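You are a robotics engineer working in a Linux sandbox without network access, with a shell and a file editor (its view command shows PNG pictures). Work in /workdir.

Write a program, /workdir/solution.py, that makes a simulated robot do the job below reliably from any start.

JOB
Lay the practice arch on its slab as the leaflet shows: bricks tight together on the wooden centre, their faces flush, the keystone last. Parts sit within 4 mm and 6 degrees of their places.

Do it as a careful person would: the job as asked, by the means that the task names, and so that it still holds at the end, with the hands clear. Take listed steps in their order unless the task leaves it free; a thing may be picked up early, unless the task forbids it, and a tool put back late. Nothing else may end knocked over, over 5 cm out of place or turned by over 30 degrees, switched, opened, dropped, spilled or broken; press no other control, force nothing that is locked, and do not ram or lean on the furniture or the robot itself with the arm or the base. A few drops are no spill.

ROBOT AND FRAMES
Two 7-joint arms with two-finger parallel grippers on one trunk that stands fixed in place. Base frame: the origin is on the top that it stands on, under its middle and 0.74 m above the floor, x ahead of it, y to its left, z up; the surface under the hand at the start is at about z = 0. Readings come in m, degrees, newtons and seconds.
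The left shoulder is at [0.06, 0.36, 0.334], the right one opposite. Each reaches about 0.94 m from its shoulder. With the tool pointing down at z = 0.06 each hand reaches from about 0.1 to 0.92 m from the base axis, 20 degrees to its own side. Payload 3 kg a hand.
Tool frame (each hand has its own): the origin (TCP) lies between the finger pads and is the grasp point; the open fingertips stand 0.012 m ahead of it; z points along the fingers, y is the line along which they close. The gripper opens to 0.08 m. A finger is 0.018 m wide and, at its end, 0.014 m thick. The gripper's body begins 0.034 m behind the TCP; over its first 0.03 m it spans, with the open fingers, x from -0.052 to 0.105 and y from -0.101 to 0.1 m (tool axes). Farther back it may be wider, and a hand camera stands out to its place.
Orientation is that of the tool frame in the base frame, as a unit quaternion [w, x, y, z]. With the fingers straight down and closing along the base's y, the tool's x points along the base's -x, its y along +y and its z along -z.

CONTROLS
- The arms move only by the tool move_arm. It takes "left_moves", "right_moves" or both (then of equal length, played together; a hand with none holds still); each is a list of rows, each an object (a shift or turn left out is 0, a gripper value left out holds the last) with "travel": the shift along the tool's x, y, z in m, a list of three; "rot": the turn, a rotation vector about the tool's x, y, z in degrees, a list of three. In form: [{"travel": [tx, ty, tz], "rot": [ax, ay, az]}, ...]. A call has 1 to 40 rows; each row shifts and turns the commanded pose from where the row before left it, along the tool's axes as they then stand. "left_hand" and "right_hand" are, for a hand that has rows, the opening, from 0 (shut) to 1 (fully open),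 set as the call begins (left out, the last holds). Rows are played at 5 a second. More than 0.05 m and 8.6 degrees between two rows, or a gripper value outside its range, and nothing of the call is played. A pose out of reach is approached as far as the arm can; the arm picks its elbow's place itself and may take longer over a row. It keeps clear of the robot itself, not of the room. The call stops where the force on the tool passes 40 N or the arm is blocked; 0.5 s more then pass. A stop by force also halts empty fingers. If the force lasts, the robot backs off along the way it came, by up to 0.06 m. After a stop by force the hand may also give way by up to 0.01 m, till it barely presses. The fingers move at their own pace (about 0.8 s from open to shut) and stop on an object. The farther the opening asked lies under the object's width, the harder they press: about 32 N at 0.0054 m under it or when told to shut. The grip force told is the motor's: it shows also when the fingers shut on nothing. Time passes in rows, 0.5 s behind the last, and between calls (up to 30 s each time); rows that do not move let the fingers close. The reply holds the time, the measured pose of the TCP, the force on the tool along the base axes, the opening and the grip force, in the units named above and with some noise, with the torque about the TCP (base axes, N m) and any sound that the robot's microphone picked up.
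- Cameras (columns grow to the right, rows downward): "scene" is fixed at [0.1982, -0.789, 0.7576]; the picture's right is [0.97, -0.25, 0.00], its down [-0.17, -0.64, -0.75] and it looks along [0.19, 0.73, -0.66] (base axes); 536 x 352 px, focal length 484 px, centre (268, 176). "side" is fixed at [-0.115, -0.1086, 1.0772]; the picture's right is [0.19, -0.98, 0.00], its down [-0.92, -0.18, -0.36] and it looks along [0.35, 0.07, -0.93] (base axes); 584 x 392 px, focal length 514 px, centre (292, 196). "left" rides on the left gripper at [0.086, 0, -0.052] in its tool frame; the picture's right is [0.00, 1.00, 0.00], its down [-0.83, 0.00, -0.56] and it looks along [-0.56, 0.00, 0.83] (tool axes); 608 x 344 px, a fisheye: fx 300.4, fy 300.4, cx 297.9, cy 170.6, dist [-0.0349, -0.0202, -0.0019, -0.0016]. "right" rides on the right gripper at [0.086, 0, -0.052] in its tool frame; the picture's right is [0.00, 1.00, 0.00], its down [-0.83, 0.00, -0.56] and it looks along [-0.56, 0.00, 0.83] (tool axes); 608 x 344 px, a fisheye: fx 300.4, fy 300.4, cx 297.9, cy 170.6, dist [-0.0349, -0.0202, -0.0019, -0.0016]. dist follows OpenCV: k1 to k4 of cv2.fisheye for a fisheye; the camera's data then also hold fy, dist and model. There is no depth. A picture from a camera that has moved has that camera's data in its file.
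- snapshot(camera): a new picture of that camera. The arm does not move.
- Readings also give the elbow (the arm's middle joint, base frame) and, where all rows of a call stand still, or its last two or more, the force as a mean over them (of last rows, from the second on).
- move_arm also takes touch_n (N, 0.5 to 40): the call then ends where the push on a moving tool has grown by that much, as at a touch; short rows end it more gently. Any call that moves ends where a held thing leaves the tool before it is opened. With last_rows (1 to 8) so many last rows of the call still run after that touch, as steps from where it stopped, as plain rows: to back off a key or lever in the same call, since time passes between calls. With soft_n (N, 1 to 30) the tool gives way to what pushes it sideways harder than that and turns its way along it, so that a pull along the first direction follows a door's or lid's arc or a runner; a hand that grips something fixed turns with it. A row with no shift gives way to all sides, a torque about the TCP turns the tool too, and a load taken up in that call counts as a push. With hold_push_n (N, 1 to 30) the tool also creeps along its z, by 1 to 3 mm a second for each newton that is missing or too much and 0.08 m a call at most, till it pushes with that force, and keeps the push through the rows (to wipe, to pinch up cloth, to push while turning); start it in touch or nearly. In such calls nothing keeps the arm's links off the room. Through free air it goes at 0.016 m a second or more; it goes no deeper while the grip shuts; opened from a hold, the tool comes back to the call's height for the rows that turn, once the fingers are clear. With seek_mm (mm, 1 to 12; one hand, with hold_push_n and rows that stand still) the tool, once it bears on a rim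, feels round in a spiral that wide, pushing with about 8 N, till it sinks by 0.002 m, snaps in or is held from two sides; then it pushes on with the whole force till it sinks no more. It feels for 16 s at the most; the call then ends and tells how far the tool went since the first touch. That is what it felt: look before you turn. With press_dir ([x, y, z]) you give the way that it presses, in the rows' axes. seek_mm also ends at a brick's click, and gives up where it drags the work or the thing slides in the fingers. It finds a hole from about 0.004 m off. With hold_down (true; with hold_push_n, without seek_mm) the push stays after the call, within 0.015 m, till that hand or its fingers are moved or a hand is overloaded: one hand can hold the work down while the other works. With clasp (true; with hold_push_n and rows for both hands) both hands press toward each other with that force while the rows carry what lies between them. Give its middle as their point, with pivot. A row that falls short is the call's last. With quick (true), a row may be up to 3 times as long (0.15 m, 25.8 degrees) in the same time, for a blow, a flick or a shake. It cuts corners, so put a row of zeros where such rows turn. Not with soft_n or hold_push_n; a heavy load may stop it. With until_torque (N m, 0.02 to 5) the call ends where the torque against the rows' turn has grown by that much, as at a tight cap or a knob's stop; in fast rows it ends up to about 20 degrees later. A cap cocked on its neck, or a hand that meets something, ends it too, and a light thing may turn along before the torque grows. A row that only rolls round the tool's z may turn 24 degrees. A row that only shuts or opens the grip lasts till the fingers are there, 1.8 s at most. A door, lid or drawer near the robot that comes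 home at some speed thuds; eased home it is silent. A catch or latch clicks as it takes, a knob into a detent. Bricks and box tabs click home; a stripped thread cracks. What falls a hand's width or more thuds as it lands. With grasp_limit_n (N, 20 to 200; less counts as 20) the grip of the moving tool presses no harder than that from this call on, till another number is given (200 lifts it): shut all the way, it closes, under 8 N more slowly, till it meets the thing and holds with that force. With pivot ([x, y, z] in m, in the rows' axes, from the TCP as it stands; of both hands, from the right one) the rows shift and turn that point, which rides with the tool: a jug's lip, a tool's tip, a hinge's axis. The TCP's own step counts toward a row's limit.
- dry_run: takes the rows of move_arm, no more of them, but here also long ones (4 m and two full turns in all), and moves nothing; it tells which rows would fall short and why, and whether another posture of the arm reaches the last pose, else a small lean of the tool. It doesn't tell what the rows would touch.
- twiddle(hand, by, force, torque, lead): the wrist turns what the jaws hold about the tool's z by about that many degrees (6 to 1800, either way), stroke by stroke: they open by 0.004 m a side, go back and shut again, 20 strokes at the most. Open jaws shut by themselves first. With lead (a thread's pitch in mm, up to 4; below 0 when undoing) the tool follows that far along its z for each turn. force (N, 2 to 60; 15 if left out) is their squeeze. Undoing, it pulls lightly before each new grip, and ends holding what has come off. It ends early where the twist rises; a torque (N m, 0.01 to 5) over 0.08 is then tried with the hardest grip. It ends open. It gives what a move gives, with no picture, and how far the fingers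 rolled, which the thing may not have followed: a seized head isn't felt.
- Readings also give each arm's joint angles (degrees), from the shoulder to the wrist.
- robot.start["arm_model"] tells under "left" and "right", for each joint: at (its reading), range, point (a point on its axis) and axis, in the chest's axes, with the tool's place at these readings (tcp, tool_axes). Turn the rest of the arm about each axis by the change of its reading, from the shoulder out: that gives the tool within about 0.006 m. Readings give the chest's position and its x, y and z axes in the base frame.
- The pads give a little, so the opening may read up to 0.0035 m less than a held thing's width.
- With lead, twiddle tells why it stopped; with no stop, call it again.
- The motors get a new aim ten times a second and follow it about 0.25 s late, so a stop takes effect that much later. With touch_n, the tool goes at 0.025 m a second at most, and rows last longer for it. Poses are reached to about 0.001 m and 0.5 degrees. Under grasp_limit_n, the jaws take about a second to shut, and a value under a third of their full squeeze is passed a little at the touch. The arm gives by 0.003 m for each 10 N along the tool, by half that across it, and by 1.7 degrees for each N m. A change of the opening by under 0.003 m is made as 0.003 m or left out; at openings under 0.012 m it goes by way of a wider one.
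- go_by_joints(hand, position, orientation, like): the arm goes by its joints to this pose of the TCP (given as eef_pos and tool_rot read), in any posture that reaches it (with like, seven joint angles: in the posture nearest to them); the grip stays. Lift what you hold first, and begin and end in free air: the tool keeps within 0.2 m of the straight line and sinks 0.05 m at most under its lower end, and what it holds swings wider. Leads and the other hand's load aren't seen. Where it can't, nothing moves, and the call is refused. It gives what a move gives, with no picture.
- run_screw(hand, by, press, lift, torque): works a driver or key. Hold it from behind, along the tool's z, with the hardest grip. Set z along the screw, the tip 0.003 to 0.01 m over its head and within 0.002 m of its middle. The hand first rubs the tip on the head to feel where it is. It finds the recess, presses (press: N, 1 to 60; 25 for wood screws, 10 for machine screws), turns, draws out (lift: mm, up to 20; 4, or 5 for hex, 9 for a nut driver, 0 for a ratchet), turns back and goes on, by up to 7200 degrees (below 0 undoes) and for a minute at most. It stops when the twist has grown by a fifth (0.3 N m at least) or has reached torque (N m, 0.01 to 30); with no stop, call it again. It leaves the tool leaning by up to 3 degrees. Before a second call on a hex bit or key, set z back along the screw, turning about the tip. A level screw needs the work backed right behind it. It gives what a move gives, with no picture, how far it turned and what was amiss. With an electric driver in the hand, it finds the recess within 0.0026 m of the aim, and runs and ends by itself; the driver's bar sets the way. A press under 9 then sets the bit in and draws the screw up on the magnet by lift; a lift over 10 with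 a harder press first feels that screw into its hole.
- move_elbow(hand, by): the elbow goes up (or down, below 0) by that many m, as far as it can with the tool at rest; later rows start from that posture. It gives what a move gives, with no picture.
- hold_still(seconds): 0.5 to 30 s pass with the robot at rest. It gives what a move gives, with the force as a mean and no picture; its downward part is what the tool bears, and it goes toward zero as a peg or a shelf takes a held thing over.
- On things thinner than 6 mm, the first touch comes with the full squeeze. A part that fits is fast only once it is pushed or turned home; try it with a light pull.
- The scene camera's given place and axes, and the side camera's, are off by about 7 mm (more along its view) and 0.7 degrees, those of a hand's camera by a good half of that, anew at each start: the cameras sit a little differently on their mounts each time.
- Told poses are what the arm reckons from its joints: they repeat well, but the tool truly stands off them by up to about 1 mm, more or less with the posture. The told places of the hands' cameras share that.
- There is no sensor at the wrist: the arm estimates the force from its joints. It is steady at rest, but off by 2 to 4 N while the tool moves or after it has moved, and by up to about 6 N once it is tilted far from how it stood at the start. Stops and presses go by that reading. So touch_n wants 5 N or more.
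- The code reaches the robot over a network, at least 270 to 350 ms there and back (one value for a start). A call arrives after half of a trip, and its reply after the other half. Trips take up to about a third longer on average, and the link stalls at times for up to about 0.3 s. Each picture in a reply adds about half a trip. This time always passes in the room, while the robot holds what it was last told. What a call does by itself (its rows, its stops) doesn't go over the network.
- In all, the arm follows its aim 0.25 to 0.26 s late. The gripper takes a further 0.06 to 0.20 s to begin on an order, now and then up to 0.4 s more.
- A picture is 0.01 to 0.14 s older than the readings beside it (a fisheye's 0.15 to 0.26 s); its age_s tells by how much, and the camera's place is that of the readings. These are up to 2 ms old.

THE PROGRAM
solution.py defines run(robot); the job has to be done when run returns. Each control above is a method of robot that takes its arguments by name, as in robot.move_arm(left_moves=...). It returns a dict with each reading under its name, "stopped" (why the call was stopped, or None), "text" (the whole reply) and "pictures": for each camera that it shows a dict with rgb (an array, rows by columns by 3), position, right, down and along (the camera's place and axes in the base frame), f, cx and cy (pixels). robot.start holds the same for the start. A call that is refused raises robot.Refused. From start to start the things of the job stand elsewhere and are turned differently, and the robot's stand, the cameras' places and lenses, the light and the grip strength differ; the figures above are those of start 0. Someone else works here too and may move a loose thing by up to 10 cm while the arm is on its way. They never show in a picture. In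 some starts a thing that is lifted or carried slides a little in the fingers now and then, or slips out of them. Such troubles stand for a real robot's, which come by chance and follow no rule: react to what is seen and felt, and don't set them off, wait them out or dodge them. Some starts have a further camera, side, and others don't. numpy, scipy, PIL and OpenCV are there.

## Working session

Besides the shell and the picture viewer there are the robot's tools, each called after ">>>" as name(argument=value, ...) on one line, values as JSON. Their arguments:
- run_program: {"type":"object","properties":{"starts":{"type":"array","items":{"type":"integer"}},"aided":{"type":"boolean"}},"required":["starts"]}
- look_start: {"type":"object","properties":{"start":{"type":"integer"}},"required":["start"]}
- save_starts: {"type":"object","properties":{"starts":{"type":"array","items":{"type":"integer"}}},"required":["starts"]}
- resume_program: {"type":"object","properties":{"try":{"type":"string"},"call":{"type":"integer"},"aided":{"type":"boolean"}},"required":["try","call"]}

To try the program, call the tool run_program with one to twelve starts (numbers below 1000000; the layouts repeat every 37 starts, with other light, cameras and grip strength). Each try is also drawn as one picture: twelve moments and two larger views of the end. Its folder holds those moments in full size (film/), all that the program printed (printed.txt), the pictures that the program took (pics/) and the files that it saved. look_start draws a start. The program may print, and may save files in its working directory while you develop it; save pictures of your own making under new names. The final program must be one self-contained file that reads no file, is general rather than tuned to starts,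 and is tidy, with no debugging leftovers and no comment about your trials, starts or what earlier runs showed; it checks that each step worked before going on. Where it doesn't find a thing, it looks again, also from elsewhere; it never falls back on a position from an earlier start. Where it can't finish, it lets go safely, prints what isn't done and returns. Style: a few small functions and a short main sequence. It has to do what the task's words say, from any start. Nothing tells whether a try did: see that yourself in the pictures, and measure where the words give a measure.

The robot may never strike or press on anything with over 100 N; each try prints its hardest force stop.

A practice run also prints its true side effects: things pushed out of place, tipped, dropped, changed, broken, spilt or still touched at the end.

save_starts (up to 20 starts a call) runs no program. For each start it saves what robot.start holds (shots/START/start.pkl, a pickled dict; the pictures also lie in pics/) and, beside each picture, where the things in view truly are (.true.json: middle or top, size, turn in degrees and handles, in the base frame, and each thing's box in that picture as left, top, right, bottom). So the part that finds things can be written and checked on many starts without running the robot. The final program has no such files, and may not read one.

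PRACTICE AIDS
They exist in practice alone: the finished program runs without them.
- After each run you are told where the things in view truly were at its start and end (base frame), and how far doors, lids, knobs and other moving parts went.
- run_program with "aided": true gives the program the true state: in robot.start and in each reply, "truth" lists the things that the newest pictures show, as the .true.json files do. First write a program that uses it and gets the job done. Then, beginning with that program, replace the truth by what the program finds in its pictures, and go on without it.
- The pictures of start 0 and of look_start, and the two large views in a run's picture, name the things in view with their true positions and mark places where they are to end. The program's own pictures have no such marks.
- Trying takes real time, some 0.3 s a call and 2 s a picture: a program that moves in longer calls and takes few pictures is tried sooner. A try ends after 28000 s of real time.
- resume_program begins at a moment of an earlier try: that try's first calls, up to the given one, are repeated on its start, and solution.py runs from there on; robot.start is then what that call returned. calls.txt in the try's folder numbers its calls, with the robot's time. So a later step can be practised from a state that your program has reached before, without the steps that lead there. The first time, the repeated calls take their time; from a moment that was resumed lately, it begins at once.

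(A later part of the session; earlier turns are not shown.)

```bash
cd /workdir && ls && wc -l src/* && cat src/a_geometry.py
```

```text
base_explore.py
build.sh
built.py
dev.py
exp.txt
exp2.txt
handfit.py
k2.py
kin.py
lay.py
lg.sh
meas.npy
meas.py
montage.py
pics
raw.sh
runs
shots
solution.py
src
src_v1
src_v2
src_v3
start0
sub.py
survey_old.py
t1.py
t10.py
t11.py
t12.py
t13.py
t14.py
t15.py
t16.py
t2.py
t3.py
t4.py
t5.py
t6.py
t7.py
t8.py
t9.py
truthlib.py
v
  239 src/a_geometry.py
  248 src/b_vision.py
  267 src/c_arm.py
  195 src/d_plan.py
  344 src/e_job.py
  135 src/zz_debug.txt
 1428 total
"""Lays the practice arch on its slab: centre, piers, skewbacks, bricks in pairs, keystone.

Things are modelled as convex solids and located by fitting their edges to pictures from the
hand cameras. Lengths are in metres, angles in degrees, poses are 4 x 4 matrices.
"""
import functools
import heapq
import itertools
from collections import Counter, namedtuple

import cv2
import numpy as np
from numpy.linalg import inv, norm
from scipy.linalg import block_diag
from scipy.ndimage import maximum_filter
from scipy.spatial import ConvexHull
from scipy.spatial.transform import Rotation

MM = 0.001


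# ---------------------------------------------------------------- poses and shapes

def frame(x=0.0, y=0.0, z=0.0, yaw=0.0, pitch=0.0, roll=0.0):
    pose = np.eye(4)
    pose[:3, :3] = Rotation.from_euler("ZYX", [yaw, pitch, roll], degrees=True).as_matrix()
    pose[:3, 3] = x, y, z
    return pose


def apply(pose, points):
    return points @ pose[:3, :3].T + pose[:3, 3]


def nudged(pose, step):
    """The pose after a shift and a turn (radians), both along its own axes."""
    change = frame(*step[:3])
    change[:3, :3] = Rotation.from_rotvec(step[3:]).as_matrix()
    return pose @ change


def step_to(pose, other):
    """The step with which nudged() leads from one pose to the other."""
    change = inv(pose) @ other
    return np.r_[change[:3, 3], Rotation.from_matrix(change[:3, :3]).as_rotvec()]


def apart(pose, other):
    """Distance and angle between two poses."""
    step = step_to(pose, other)
    return norm(step[:3]), np.degrees(norm(step[3:]))


def alike(pose, other, angle=14):
    return norm(pose[:3, 3] - other[:3, 3]) < 0.03 and (pose[:3, :3] * other[:3, :3]).sum() > 1 + 2 * np.cos(np.radians(angle))


def unit(vectors):
    return vectors / (norm(vectors, axis=-1, keepdims=True) + 1e-12)


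def prism(outline, y0, y1):
    return np.array([(x, y, z) for y in (y0, y1) for x, z in outline]) * MM


def block(x0, x1, y0, y1, z0, z1):
    return prism([(x0, z0), (x1, z0), (x1, z1), (x0, z1)], y0, y1)


def ring(x, radius, z, count=16):
    angle = np.arange(count) * 2 * np.pi / count
    return np.c_[x + radius * np.cos(angle), radius * np.sin(angle), np.full(count, z)] * MM


class Shape:
    """Convex solids with points along their edges, each with its direction and two face normals."""

    def __init__(self, solids, rims=(), spacing=3 * MM):
        self.corners, self.planes, edges = np.vstack(solids), [], []
        for corners in solids:
            hull = ConvexHull(corners)
            self.planes.append(np.unique(hull.equations.round(7), axis=0))
            for i, k in np.ndindex(hull.neighbors.shape):
                j = hull.neighbors[i, k]
                first, second = hull.equations[[i, j], :3]
                if j > i and first @ second < 1 - 1e-6:
                    edges.append((*corners[np.delete(hull.simplices[i], k)], first, second))
        for rim, normal in rims:
            edges += [(a, b, normal, normal) for a, b in zip(rim, np.roll(rim, 1, 0))]
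        samples = []
        for a, b, first, second in edges:
            count = max(1, round(norm(b - a) / spacing))
            samples += [(a + (b - a) * (i + 0.5) / count, unit(b - a), first, second) for i in range(count)]
        self.points, self.along, self.first, self.second = np.array(samples).transpose(1, 0, 2)
        bend = (self.first * self.second).sum(1)
        self.rim = bend > 1 - 1e-9
        self.rounded = (bend > 0.9) & ~self.rim
        self.groove = (bend > 0.95) & ~self.rim  # shows only from close by
        self.probes = np.vstack([self.points, self.corners, *(corners.mean(0) for corners in solids)])
        self.middle = (self.corners.min(0) + self.corners.max(0)) / 2
        self.radius = norm(self.corners - self.middle, axis=1).max()

    def distance(self, points):
        """A lower bound of the distance to the nearest of the points; negative if one is inside."""
        points = points[norm(points - self.middle, axis=1) < self.radius + 0.03]
        return min((points @ p[:, :3].T + p[:, 3]).max(1).min(initial=0.03) for p in self.planes)

    def hides(self, points, eye):
        hidden = np.zeros(len(points), bool)
        for planes in self.planes:
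            rate = (eye - points) @ planes[:, :3].T + 1e-15
            reach = -(points @ planes[:, :3].T + planes[:, 3] + 0.4 * MM) / rate
            hidden |= np.where(rate < 0, reach, 0).max(1, initial=0) < np.where(rate > 0, reach, 1).min(1, initial=1)
        return hidden


def brick_shape(outline, hole=False):
    top = max(z for _, z in outline)
    rims = [(ring(19, 6, top), (0, 0, 1)), (ring(19, 6, 0), (0, 0, -1))] if hole else []
    return Shape([prism(outline, -22.85, 22.85)], rims)


def slab_shape():
    solids = [block(-171.8, 171.8, -54.6, 54.6, 0, 26.4)]
    for s in (1, -1):
        solids += [block(s * 161.2, s * 166.4, -19.5, 19.5, 26.4, 82.5), block(-59.8, 59.8, s * 26.6, s * 30.6, 26.4, 32.8),
                   np.vstack([ring(s * 140, 5.1, 26.4), ring(s * 140, 5.1, 85.3), ring(s * 140, 3.4, 89.2)])]
    return Shape(solids, spacing=4 * MM)


@functools.cache
def finger_shape(width_mm):
    outlines = [(0, 12), (14, 12), (16, -8), (0, -8)], [(0, -8), (16, -8), (27, -26), (27, -36), (0, -36)]
    return Shape([np.array([(x, s * (width_mm / 2 + y), z) for x in (-10.5, 10.5) for y, z in outline]) * MM
                  for s in (1, -1) for outline in outlines])


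HAND = Shape([
    prism([(-19, -34), (19, -34), (32, -90), (32, -112), (-32, -112), (-32, -90)], -102, 102),
    block(-52, -20, -18, 18, -85, -45),
    prism([(78, -43), (108, -43), (108, -78), (25, -110), (25, -90)], -13, 13),
    block(-40, 40, 0, 90, -150, -110),
    np.vstack([ring(0, 47, -100, 10), ring(0, 47, -260, 10)]),
], spacing=5 * MM)
CAMERA = frame(0.086, 0, -0.052, pitch=-34) @ frame(yaw=90)
DOWN = frame(pitch=180)

WEDGE = 90 / 7
CROWN = [(115.8 * np.sin(a), 115.8 * np.cos(a) - 48) for a in np.radians(WEDGE * np.arange(-2.5, 3))]
SHAPES = {
    "slab": slab_shape(),
    "leaflet": Shape([prism([(-96, 4), (53, 266), (54, 265), (-95, 3)], -210, 210)], spacing=8 * MM),
    "stand": Shape([prism([(-98, 0), (53, 267), (100, 0)], -211, 211)], spacing=8 * MM),
    "wall": Shape([block(110, 300, -1200, 1200, 0, 1000)], spacing=1),
    "pillar": Shape([np.vstack([ring(0, 72, 0, 12), ring(0, 72, 400, 12)])], spacing=0.04),
    "centre": brick_shape([(-80.15, 0), (80.15, 0), (-80.15, 35.1), (80.15, 35.1)] + CROWN),
    "pier": brick_shape([(-38.8, 0), (38.8, 0), (38.8, 34), (-38.8, 34)], hole=True),
    "skewback": brick_shape([(-38.6, 0), (38.6, 0), (38.6, 38.5), (0, 38.5)], hole=True),
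    "brick": brick_shape([(-12.8, 0), (12.8, 0), (19.05, 55), (-19.05, 55)]),
    "keystone": brick_shape([(-12.8, 0), (12.8, 0), (20.85, 71), (-20.85, 71)]),
}
TWINS = {  # the turns after which a thing looks the same
    **dict.fromkeys(("slab", "centre", "brick", "keystone"), [frame(), frame(yaw=180)]),
    "pier": [frame(), frame(z=0.034, roll=180)], "skewback": [frame()], "leaflet": [frame()],
}
PINNED, VOUSSOIRS = ("pier", "skewback"), ("brick", "keystone")
HUES = {  # log(red / green), log(green / blue)
    "slab": (0.04, 0.07), "leaflet": (0.04, 0.08), "centre": (0.28, 0.38), "pier": (0.2, 0.21),
    "skewback": (0.18, 0.33), "brick": (0.65, 0.32), "keystone": (0.04, 0.08),
}


def lying(kind, pitch, roll):
    """The pose of a part that is tipped that way and lies on the table over the origin."""
    pose = frame(pitch=pitch, roll=roll)
    corners = apply(pose, SHAPES[kind].corners)
    return frame(*-(corners.min(0) + corners.max(0))[:2] / 2, -corners[:, 2].min()) @ pose


RESTS = {kind: [lying(kind, *tip) for tip in [(0, 0), *tips]] for kind, tips in {  # ever farther from upright
    "slab": [], "centre": [(90, 0), (180, 0), (0, 90)], "pier": [(90, 0), (-90, 0), (0, 90)],
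    "skewback": [(90, 0), (180, 0), (0, 90), (0, -90), (-135, 0)],
    "brick": [(83.5, 0), (0, 90), (180, 0)], "keystone": [(83.5, 0), (0, 90), (180, 0)],
}.items()}
RESTS["leaflet"] = [np.eye(4)]

BED = frame(z=0.0268)
PLACES = {  # (kind, number counted from the middle) -> pose in the slab's frame
    ("centre", 0): BED,
    **{(kind, side): BED @ frame(yaw=90 - 90 * side) @ frame(0.121, 0, z)
       for kind, z in (("pier", 0), ("skewback", 0.034)) for side in (1, -1)},
    **{("brick" if number else "keystone", number): BED @ frame(z=-0.048, pitch=number * WEDGE) @ frame(z=0.1152)
       for number in (3, -3, 2, -2, 1, -1, 0)},
}
STEPS = [list(step) for _, step in itertools.groupby(PLACES, lambda place: (place[0], abs(place[1])))]


class Thing:
    def __init__(self, kind, pose):
        self.kind, self.shape, self.pose = kind, SHAPES[kind], pose
        self.riders = []  # what has been laid on it
        self.place, self.askew, self.lays = None, False, 0

    @property
    def middle(self):
        return apply(self.pose, self.shape.middle)

    @property
    def loose(self):
        return self.kind in ("centre", *PINNED, *VOUSSOIRS) and not self.place

    @property
    def rest(self):
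        """Which of its rests it has; one past the last if it does not lie flat on the table."""
        for number, rest in enumerate(RESTS[self.kind]):
            for pose in self.pose @ TWINS[self.kind]:
                if pose[2, :3] @ rest[2, :3] > 0.997 and abs(apply(pose, self.shape.corners)[:, 2].min()) < 4 * MM:
                    return number
        return len(RESTS[self.kind])

    def move_to(self, pose):
        for rider in self.riders:
            rider.pose = pose @ inv(self.pose) @ rider.pose
        self.pose = pose

    def off(self, pose):
        """How far its middle is from where it would be at that pose, and by what angle it is turned."""
        return norm(apply(pose, self.shape.middle) - self.middle), apart(pose, self.pose)[1]


def clearance(shape, pose, things):
    """How near a shape at that pose comes to the things, up to 3 cm; negative if they overlap."""
    gaps = [0.03]
    for thing in things:
        if norm(apply(pose, shape.middle) - thing.middle) < shape.radius + thing.shape.radius + 0.03:
            into = inv(thing.pose) @ pose
            gaps.append(thing.shape.distance(apply(into, shape.probes)))
            gaps.append(shape.distance(apply(inv(into), thing.shape.probes)))
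    return min(gaps)
```

```bash
cd /workdir && cat src/c_arm.py
```

```text
# ---------------------------------------------------------------- the arms' build

LINKS = [  # each joint's place in the link before it, and the number of its axis
    ((0, 0, 0), 2), ((0, 0, 0), 1), ((0, 0, 0.316), 2), ((0.0825, 0, 0), 1), ((-0.0825, 0, 0.384), 2), ((0, 0, 0), 1),
    ((-0.088, 0, 0.207), 2),
]
BALLS = np.array([  # link, x, y, z and radius, in mm, of the balls that make up an arm
    (0, 0, 0, -290, 80), (0, 0, 0, -230, 70), (0, 0, 0, -170, 62), (0, 0, -10, -110, 60), (0, 0, -45, -55, 56), (0, 0, -72, 0, 58),
    (1, 0, 0, 0, 56), (1, 0, 72, 0, 58), (1, 0, 45, 55, 56), (1, 0, 10, 120, 60), (1, 0, 0, 190, 60),
    (2, 0, 0, -70, 60), (2, 82, 55, 0, 58), (3, 0, -55, 0, 58), (3, -82, 0, 90, 60),
    (4, 0, 0, -225, 58), (4, 0, 50, -175, 50), (4, 0, 85, -110, 36), (4, 0, 85, -55, 42), (4, 0, 75, 0, 56),
    (5, 0, 0, 0, 55), (5, -88, 20, 0, 56), (5, -88, 0, 60, 48),
    (6, 0, 0, -115, 47), (6, 0, 58, -130, 32), (6, 0, 72, -85, 34), (6, 0, -72, -85, 34), (6, 0, 82, -52, 21), (6, 0, -82, -52, 21),
    (6, 90, 0, -60, 22), (6, 0, 38, -10, 18), (6, 0, -38, -10, 18),
])
RADII, BASE, FOREARM, LOWER_ARM = BALLS[:, 4] * MM, slice(0, 11), slice(12, 23), slice(15, None)
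SWINGS = np.radians([0, 8, -8, 18, -18, 30, -30, 45, -45, 60, -60])[:, None]  # of the wrist round the tool
STOPS = np.array([(-135, -55, -162, 38, -162, -22, -207), (135, 97, 162, 173, 162, 177, 117)])
SLACK = (30, 25, 30, 14, 40, 40, 30)  # how far from its stops a joint is at ease
PARKED = np.array([45, -15, -95, 135, -10, 45, -45])


def dot(a, b):
    return (a * b).sum(-1, keepdims=True)


def tightness(gap, easy):
    """A cost that rises from 0 at an easy gap to 8 at none, and steeply from there on."""
    share = np.maximum(0, 1 - gap / easy)
    return 8 * share ** 2 + 1000 * np.maximum(0, share - 1)


def gap_between(centres, radii, others, other_radii):
    """The least gap between two sets of balls."""
    squares = dot(centres, centres) + (dot(others, others) - 2 * others @ centres.swapaxes(-1, -2)).swapaxes(-1, -2)
    return (np.sqrt(abs(squares)) - radii[:, None] - other_radii).min((-2, -1))


def gap_to(things, centres, radii):
    """A lower bound of the gap between a set of balls and the things or the table."""
    distance = centres[..., 2].copy()
    for thing in things:
        bound = norm(centres - thing.middle, axis=-1) - thing.shape.radius
        near = bound < radii + 0.06
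        local = apply(inv(thing.pose), centres[near])
        bound[near] = np.maximum(bound[near], np.min([(local @ p[:, :3].T + p[:, 3]).max(1) for p in thing.shape.planes], 0))
        distance = np.minimum(distance, bound)
    return (distance - radii).min(-1)


class Linkage:
    """An arm's kinematics. Its methods take whole arrays of postures (joint readings) or of tool poses."""

    def __init__(self, side):
        self.side, self.shoulder = side, np.array([0.06, 0.36 * side, 0.334])
        self.signs = np.array([-side if axis == 2 else 1 for _, axis in LINKS])

    def neighbour(self):
        """The balls of the other arm, which is parked while this one moves."""
        return Linkage(-self.side).balls(PARKED)

    def chain(self, postures):
        """The frames of the seven links; the last is the tool's."""
        frames = [frame(*self.shoulder)]
        for (offset, axis), angle in zip(LINKS, np.moveaxis(np.radians(postures * self.signs), -1, 0)):
            link, i, j = np.zeros((*angle.shape, 4, 4)) + frame(*offset), (axis + 1) % 3, (axis + 2) % 3
            link[..., i, i] = link[..., j, j] = np.cos(angle)
            link[..., j, i], link[..., i, j] = np.sin(angle), -np.sin(angle)
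            frames.append(frames[-1] @ link)
        return np.stack(frames[1:], -3)

    def balls(self, postures):
        frames = self.chain(postures)[..., :3, :]
        spots = (np.c_[BALLS[:, 1:4] * MM, np.ones(len(BALLS))][BALLS[:, 0] == link] for link in range(7))
        return np.concatenate([spot @ frames[..., link, :, :].swapaxes(-1, -2) for link, spot in enumerate(spots)], -2)

    @np.errstate(invalid="ignore", divide="ignore")
    def postures(self, poses):
        """For each pose an elbow-up posture for each of the SWINGS; NaN where there is none."""
        x, y, z, place = np.moveaxis(poses[..., None, :3, :], -1, 0)
        hub = place - self.shoulder - 0.207 * z
        back = unit(dot(hub, z) * z - hub)
        back = np.cos(SWINGS) * back + np.sin(SWINGS) * np.cross(z, back)
        reach, line = norm(hub + 0.088 * back, axis=-1, keepdims=True), unit(hub + 0.088 * back)
        (upper, lower), kinks = np.hypot(0.0825, [0.316, 0.384]), np.arctan2(0.0825, [0.316, 0.384])
        elbow = np.arccos((reach ** 2 - upper ** 2 - lower ** 2) / (2 * upper * lower)) + kinks.sum()
        slant = np.arccos((reach ** 2 + lower ** 2 - upper ** 2) / (2 * reach * lower)) + kinks[1]
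        bend = np.arctan2(-dot(line, back), dot(line, z)) - np.arccos(np.cos(slant) / np.hypot(dot(line, back), dot(line, z)))
        forearm = np.cos(bend) * z - np.sin(bend) * back
        inner = unit(dot(line, forearm) * forearm - line)
        hinge, upper_arm = np.cross(forearm, inner), np.cos(elbow) * forearm - np.sin(elbow) * inner
        rise = np.cross(upper_arm, hinge)[..., 2:]
        east, north, up = np.split(upper_arm, 3, -1)
        angles = [np.arctan2(rise * north, rise * east), np.sign(rise) * np.arccos(up), np.arctan(hinge[..., 2:] / rise), elbow,
                  np.arctan2(-dot(np.cross(z, back), inner), dot(np.cross(z, back), hinge)), bend,
                  np.arctan2(-dot(back, y), dot(back, x))]
        middle = STOPS.mean(0)
        return (np.degrees(np.concatenate(angles, -1)) * self.signs - middle + 180) % 360 - 180 + middle

    def strain(self, postures, scene=()):
        """A cost for how near the joints are to their stops, the arm to the robot itself, and the forearm to things."""
        costs = tightness(np.minimum(postures - STOPS[0], STOPS[1] - postures), SLACK).sum(-1)
        possible = costs < 100
        balls = self.balls(postures[possible])
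        lower = balls[:, LOWER_ARM], RADII[LOWER_ARM]
        own, other = gap_between(*lower, balls[:, BASE], RADII[BASE]), gap_between(*lower, self.neighbour[BASE], RADII[BASE])
        trunk = (norm(lower[0][..., :2], axis=-1) - lower[1]).min(-1, initial=1)
        room = gap_to(scene, balls[:, FOREARM], RADII[FOREARM])
        costs[possible] += sum(tightness(gap, 0.035) for gap in (own - 0.004, other - 0.018, trunk - 0.03, room - 0.008))
        return np.where(possible, costs + (postures[..., 4] / 90) ** 2, np.inf)

    def raised(self, posture, height):
        """A posture like that one, with the tool lifted to the height as far as the joints allow."""
        goal = self.chain(posture)[6]
        goal[2, 3] = max(goal[2, 3], height)
        for share in (0.3, 0.5, 1):
            here, *probes = self.chain(posture + np.eye(8, 7, -1))[:, 6]
            slopes = np.array([step_to(here, probe) for probe in probes]).T
            posture = np.clip(posture + share * np.linalg.lstsq(slopes, step_to(here, goal), rcond=0.01)[0], *STOPS)
        return posture

    def drawn_in(self, posture, share):
        """The posture that share of the way to one in which the hand is high up, at half reach."""
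        x, y, _ = self.chain(posture)[5, :3, 3] - self.shoulder
        bearing = np.clip(-self.side * np.degrees(np.arctan2(y, x)), -70, 60)
        return posture + share * ((bearing, -10, 0, 130, 0, 60, posture[6]) - posture)


def spaced(path, strides):
    """Postures along the path, after its first, that are at most the strides apart in each joint."""
    return np.vstack([np.linspace(a, b, int(max(abs(b - a) / strides)) + 2)[1:] for a, b in zip(path, path[1:])])


# ---------------------------------------------------------------- moving

class Trouble(Exception):
    """A step did not go as meant; the spot, if any, is where to look for what has changed."""

    def __init__(self, what, spot=None, lost=None):
        super().__init__(what)
        self.spot, self.lost = spot, lost


class Arm(Linkage):
    def __init__(self, robot, name):
        super().__init__(1 if name == "left" else -1)
        self.robot, self.name, self.other = robot, name, None
        self.mount, self.load, self.grasp = np.zeros(6), None, None
        self.unseen, self.failed = 0, []  # looks in a row that missed the load; poses from which a step failed
        self.read(robot.start)

    @property
    def parked(self):
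        return abs(self.posture - PARKED).max() < 20

    def read(self, reply):
        self.pose, self.posture = frame(*reply[f"{self.name}_eef_pos"]), np.array(reply[f"{self.name}_joint angles"])
        self.pose[:3, :3] = Rotation.from_quat(np.roll(reply[f"{self.name}_tool_rot"], -1)).as_matrix()
        self.width, self.stopped = reply[f"{self.name}_width"], reply.get("stopped")
        if self.load:
            self.load.pose = self.pose @ inv(self.grasp)
            if self.width < 0.02 or "left the" in (self.stopped or ""):
                lost, self.load = self.load, None
                raise Trouble(f"the {lost.kind} has slipped from the fingers", lost.middle, lost)

    def move(self, goal, stride=0.02, **options):
        """Goes straight to the goal; tells whether it got there."""
        distance, angle = apart(self.pose, goal)
        count, rows, here = min(40, int(max(distance / stride, angle / 8)) + 1), [], self.pose
        shift, spin = (goal - here)[:3, 3] / count, step_to(here, goal)[3:] / count
        for _ in range(count):
            step = np.r_[shift @ here[:3, :3], spin]
            rows.append({"travel": step[:3].tolist(), "rot": np.degrees(spin).tolist()})
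            here = nudged(here, step)
        self.read(self.robot.move_arm(**{f"{self.name}_moves": rows}, **options))
        return not self.stopped and apart(self.pose, goal)[0] < 6 * MM

    def feel(self, goal, force=8):
        """Goes slowly to the goal, unless it touches something."""
        return self.move(goal, stride=5 * MM, touch_n=force)

    def grip(self, width):
        still = [{"travel": [0, 0, 0]}] * 3
        self.read(self.robot.move_arm(**{f"{self.name}_moves": still, f"{self.name}_hand": min(1, width / 0.08)}))

    def look(self):
        self.read(self.robot.hold_still(seconds=0.5))
        view = View(self.robot.snapshot(camera=self.name)["pictures"][self.name], self.mount, self.width)
        self.pose = view.tool
        if self.load:
            self.load.pose = self.pose @ inv(self.grasp)
            view.carried[self.load] = Thing(self.load.kind, self.load.pose)
        return view

    def fail(self, pose, what, spot=None):
        self.failed.append(pose)
        return Trouble(what, spot)

    def has_failed(self, pose):
        return any(alike(pose, other) for other in self.failed)

    def hazard(self, postures, scene):
        """A cost for how near the arm, with its hand and load, comes to things in these postures."""
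        centres, radii = self.balls(postures)[:, LOWER_ARM], RADII[LOWER_ARM]
        if self.load:
            points, tools = apply(inv(self.grasp), self.load.shape.probes[::5]), self.chain(postures)[:, 6]
            centres = np.hstack([centres, points @ tools[:, :3, :3].swapaxes(1, 2) + tools[:, None, :3, 3]])
            radii = np.r_[radii, np.zeros(len(points))]
        bottoms = centres[..., 2] - radii
        low = tightness(bottoms.min(1), 0.14) / 4 + ((centres[..., 0] + radii > 0.54) & (bottoms < 0.29)).any(1)
        return low + tightness(gap_to([t for t in scene if t is not self.load], centres, radii) - 0.005, 0.04)

    def route(self, end, scene):
        """Postures that lead to the end one, raised and drawn in as far as is needed to pass over everything."""
        routes = []
        for height in np.arange(0.12, 0.35, 0.055):
            ups = [self.raised(posture, height) for posture in (self.posture, end)]
            for share in (0, 0.3, 0.6, 1):
                path = [self.posture, ups[0], *(self.drawn_in(up, share) for up in ups), ups[1], end]
                path = [a for a, b in zip(path, path[1:]) if a is self.posture or abs(a - b).max() > 3] + [end]
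                steps = spaced(path, (3, 3, 3, 3, 6, 6, 10))
                costs = 0.2 + 0.3 * np.minimum(self.strain(steps), 60) + self.hazard(steps, scene)
                routes.append((costs.sum() + 2 * len(path), path))
        return min(routes, key=lambda route: route[0])[1]

    def travel(self, end, scene):
        """Goes by the joints to the end posture, once the other arm is parked."""
        if end is not PARKED:
            self.other.park(scene)
        path = self.route(end, scene)
        note("route", self, path, scene)
        for posture in spaced(path, (70, 70, 70, 70, 90, 90, 360)):
            if abs(posture - self.posture).max() > 0.3:
                self.go(posture, self.chain(end)[6])

    def go(self, posture, aim):
        pose = self.chain(posture)[6]
        place, turn = pose[:3, 3].tolist(), np.roll(Rotation.from_matrix(pose[:3, :3]).as_quat(), 1).tolist()
        try:
            self.read(self.robot.go_by_joints(hand=self.name, position=place, orientation=turn, like=posture.tolist()))
        except self.robot.Refused as refusal:
            raise self.fail(aim, f"the {self.name} arm finds no way") from refusal
        if self.stopped:
            raise self.fail(aim, f"the {self.name} arm was held up on its way", self.pose[:3, 3])

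    def park(self, scene):
        if not self.parked:
            self.travel(PARKED, scene)

    def easiest(self, poses, scene):
        """What it costs to pass the poses with one and the same swing, and the posture at the first of them."""
        postures = self.postures(np.array(poses))
        costs = self.strain(postures, [t for t in scene if t is not self.load]).max(0)
        return costs.min(), postures[0, costs.argmin()]

    def go_to_one(self, poses, costs, scene):
        """Goes to whichever of the poses is cheapest, with the strain and hazard counted in; tells whether one would do."""
        postures = self.postures(np.array(poses))
        costs = self.strain(postures) + np.array([c + 99 * self.has_failed(pose) for c, pose in zip(costs, poses)])[:, None]
        postures, costs = postures[costs < 30], costs[costs < 30]
        costs = costs + 3 * self.hazard(postures, scene)
        if costs.min(initial=30) < 30:
            self.travel(postures[(costs + abs(postures - self.posture).max(1) / 150).argmin()], scene)
        return costs.min(initial=30) < 30
```

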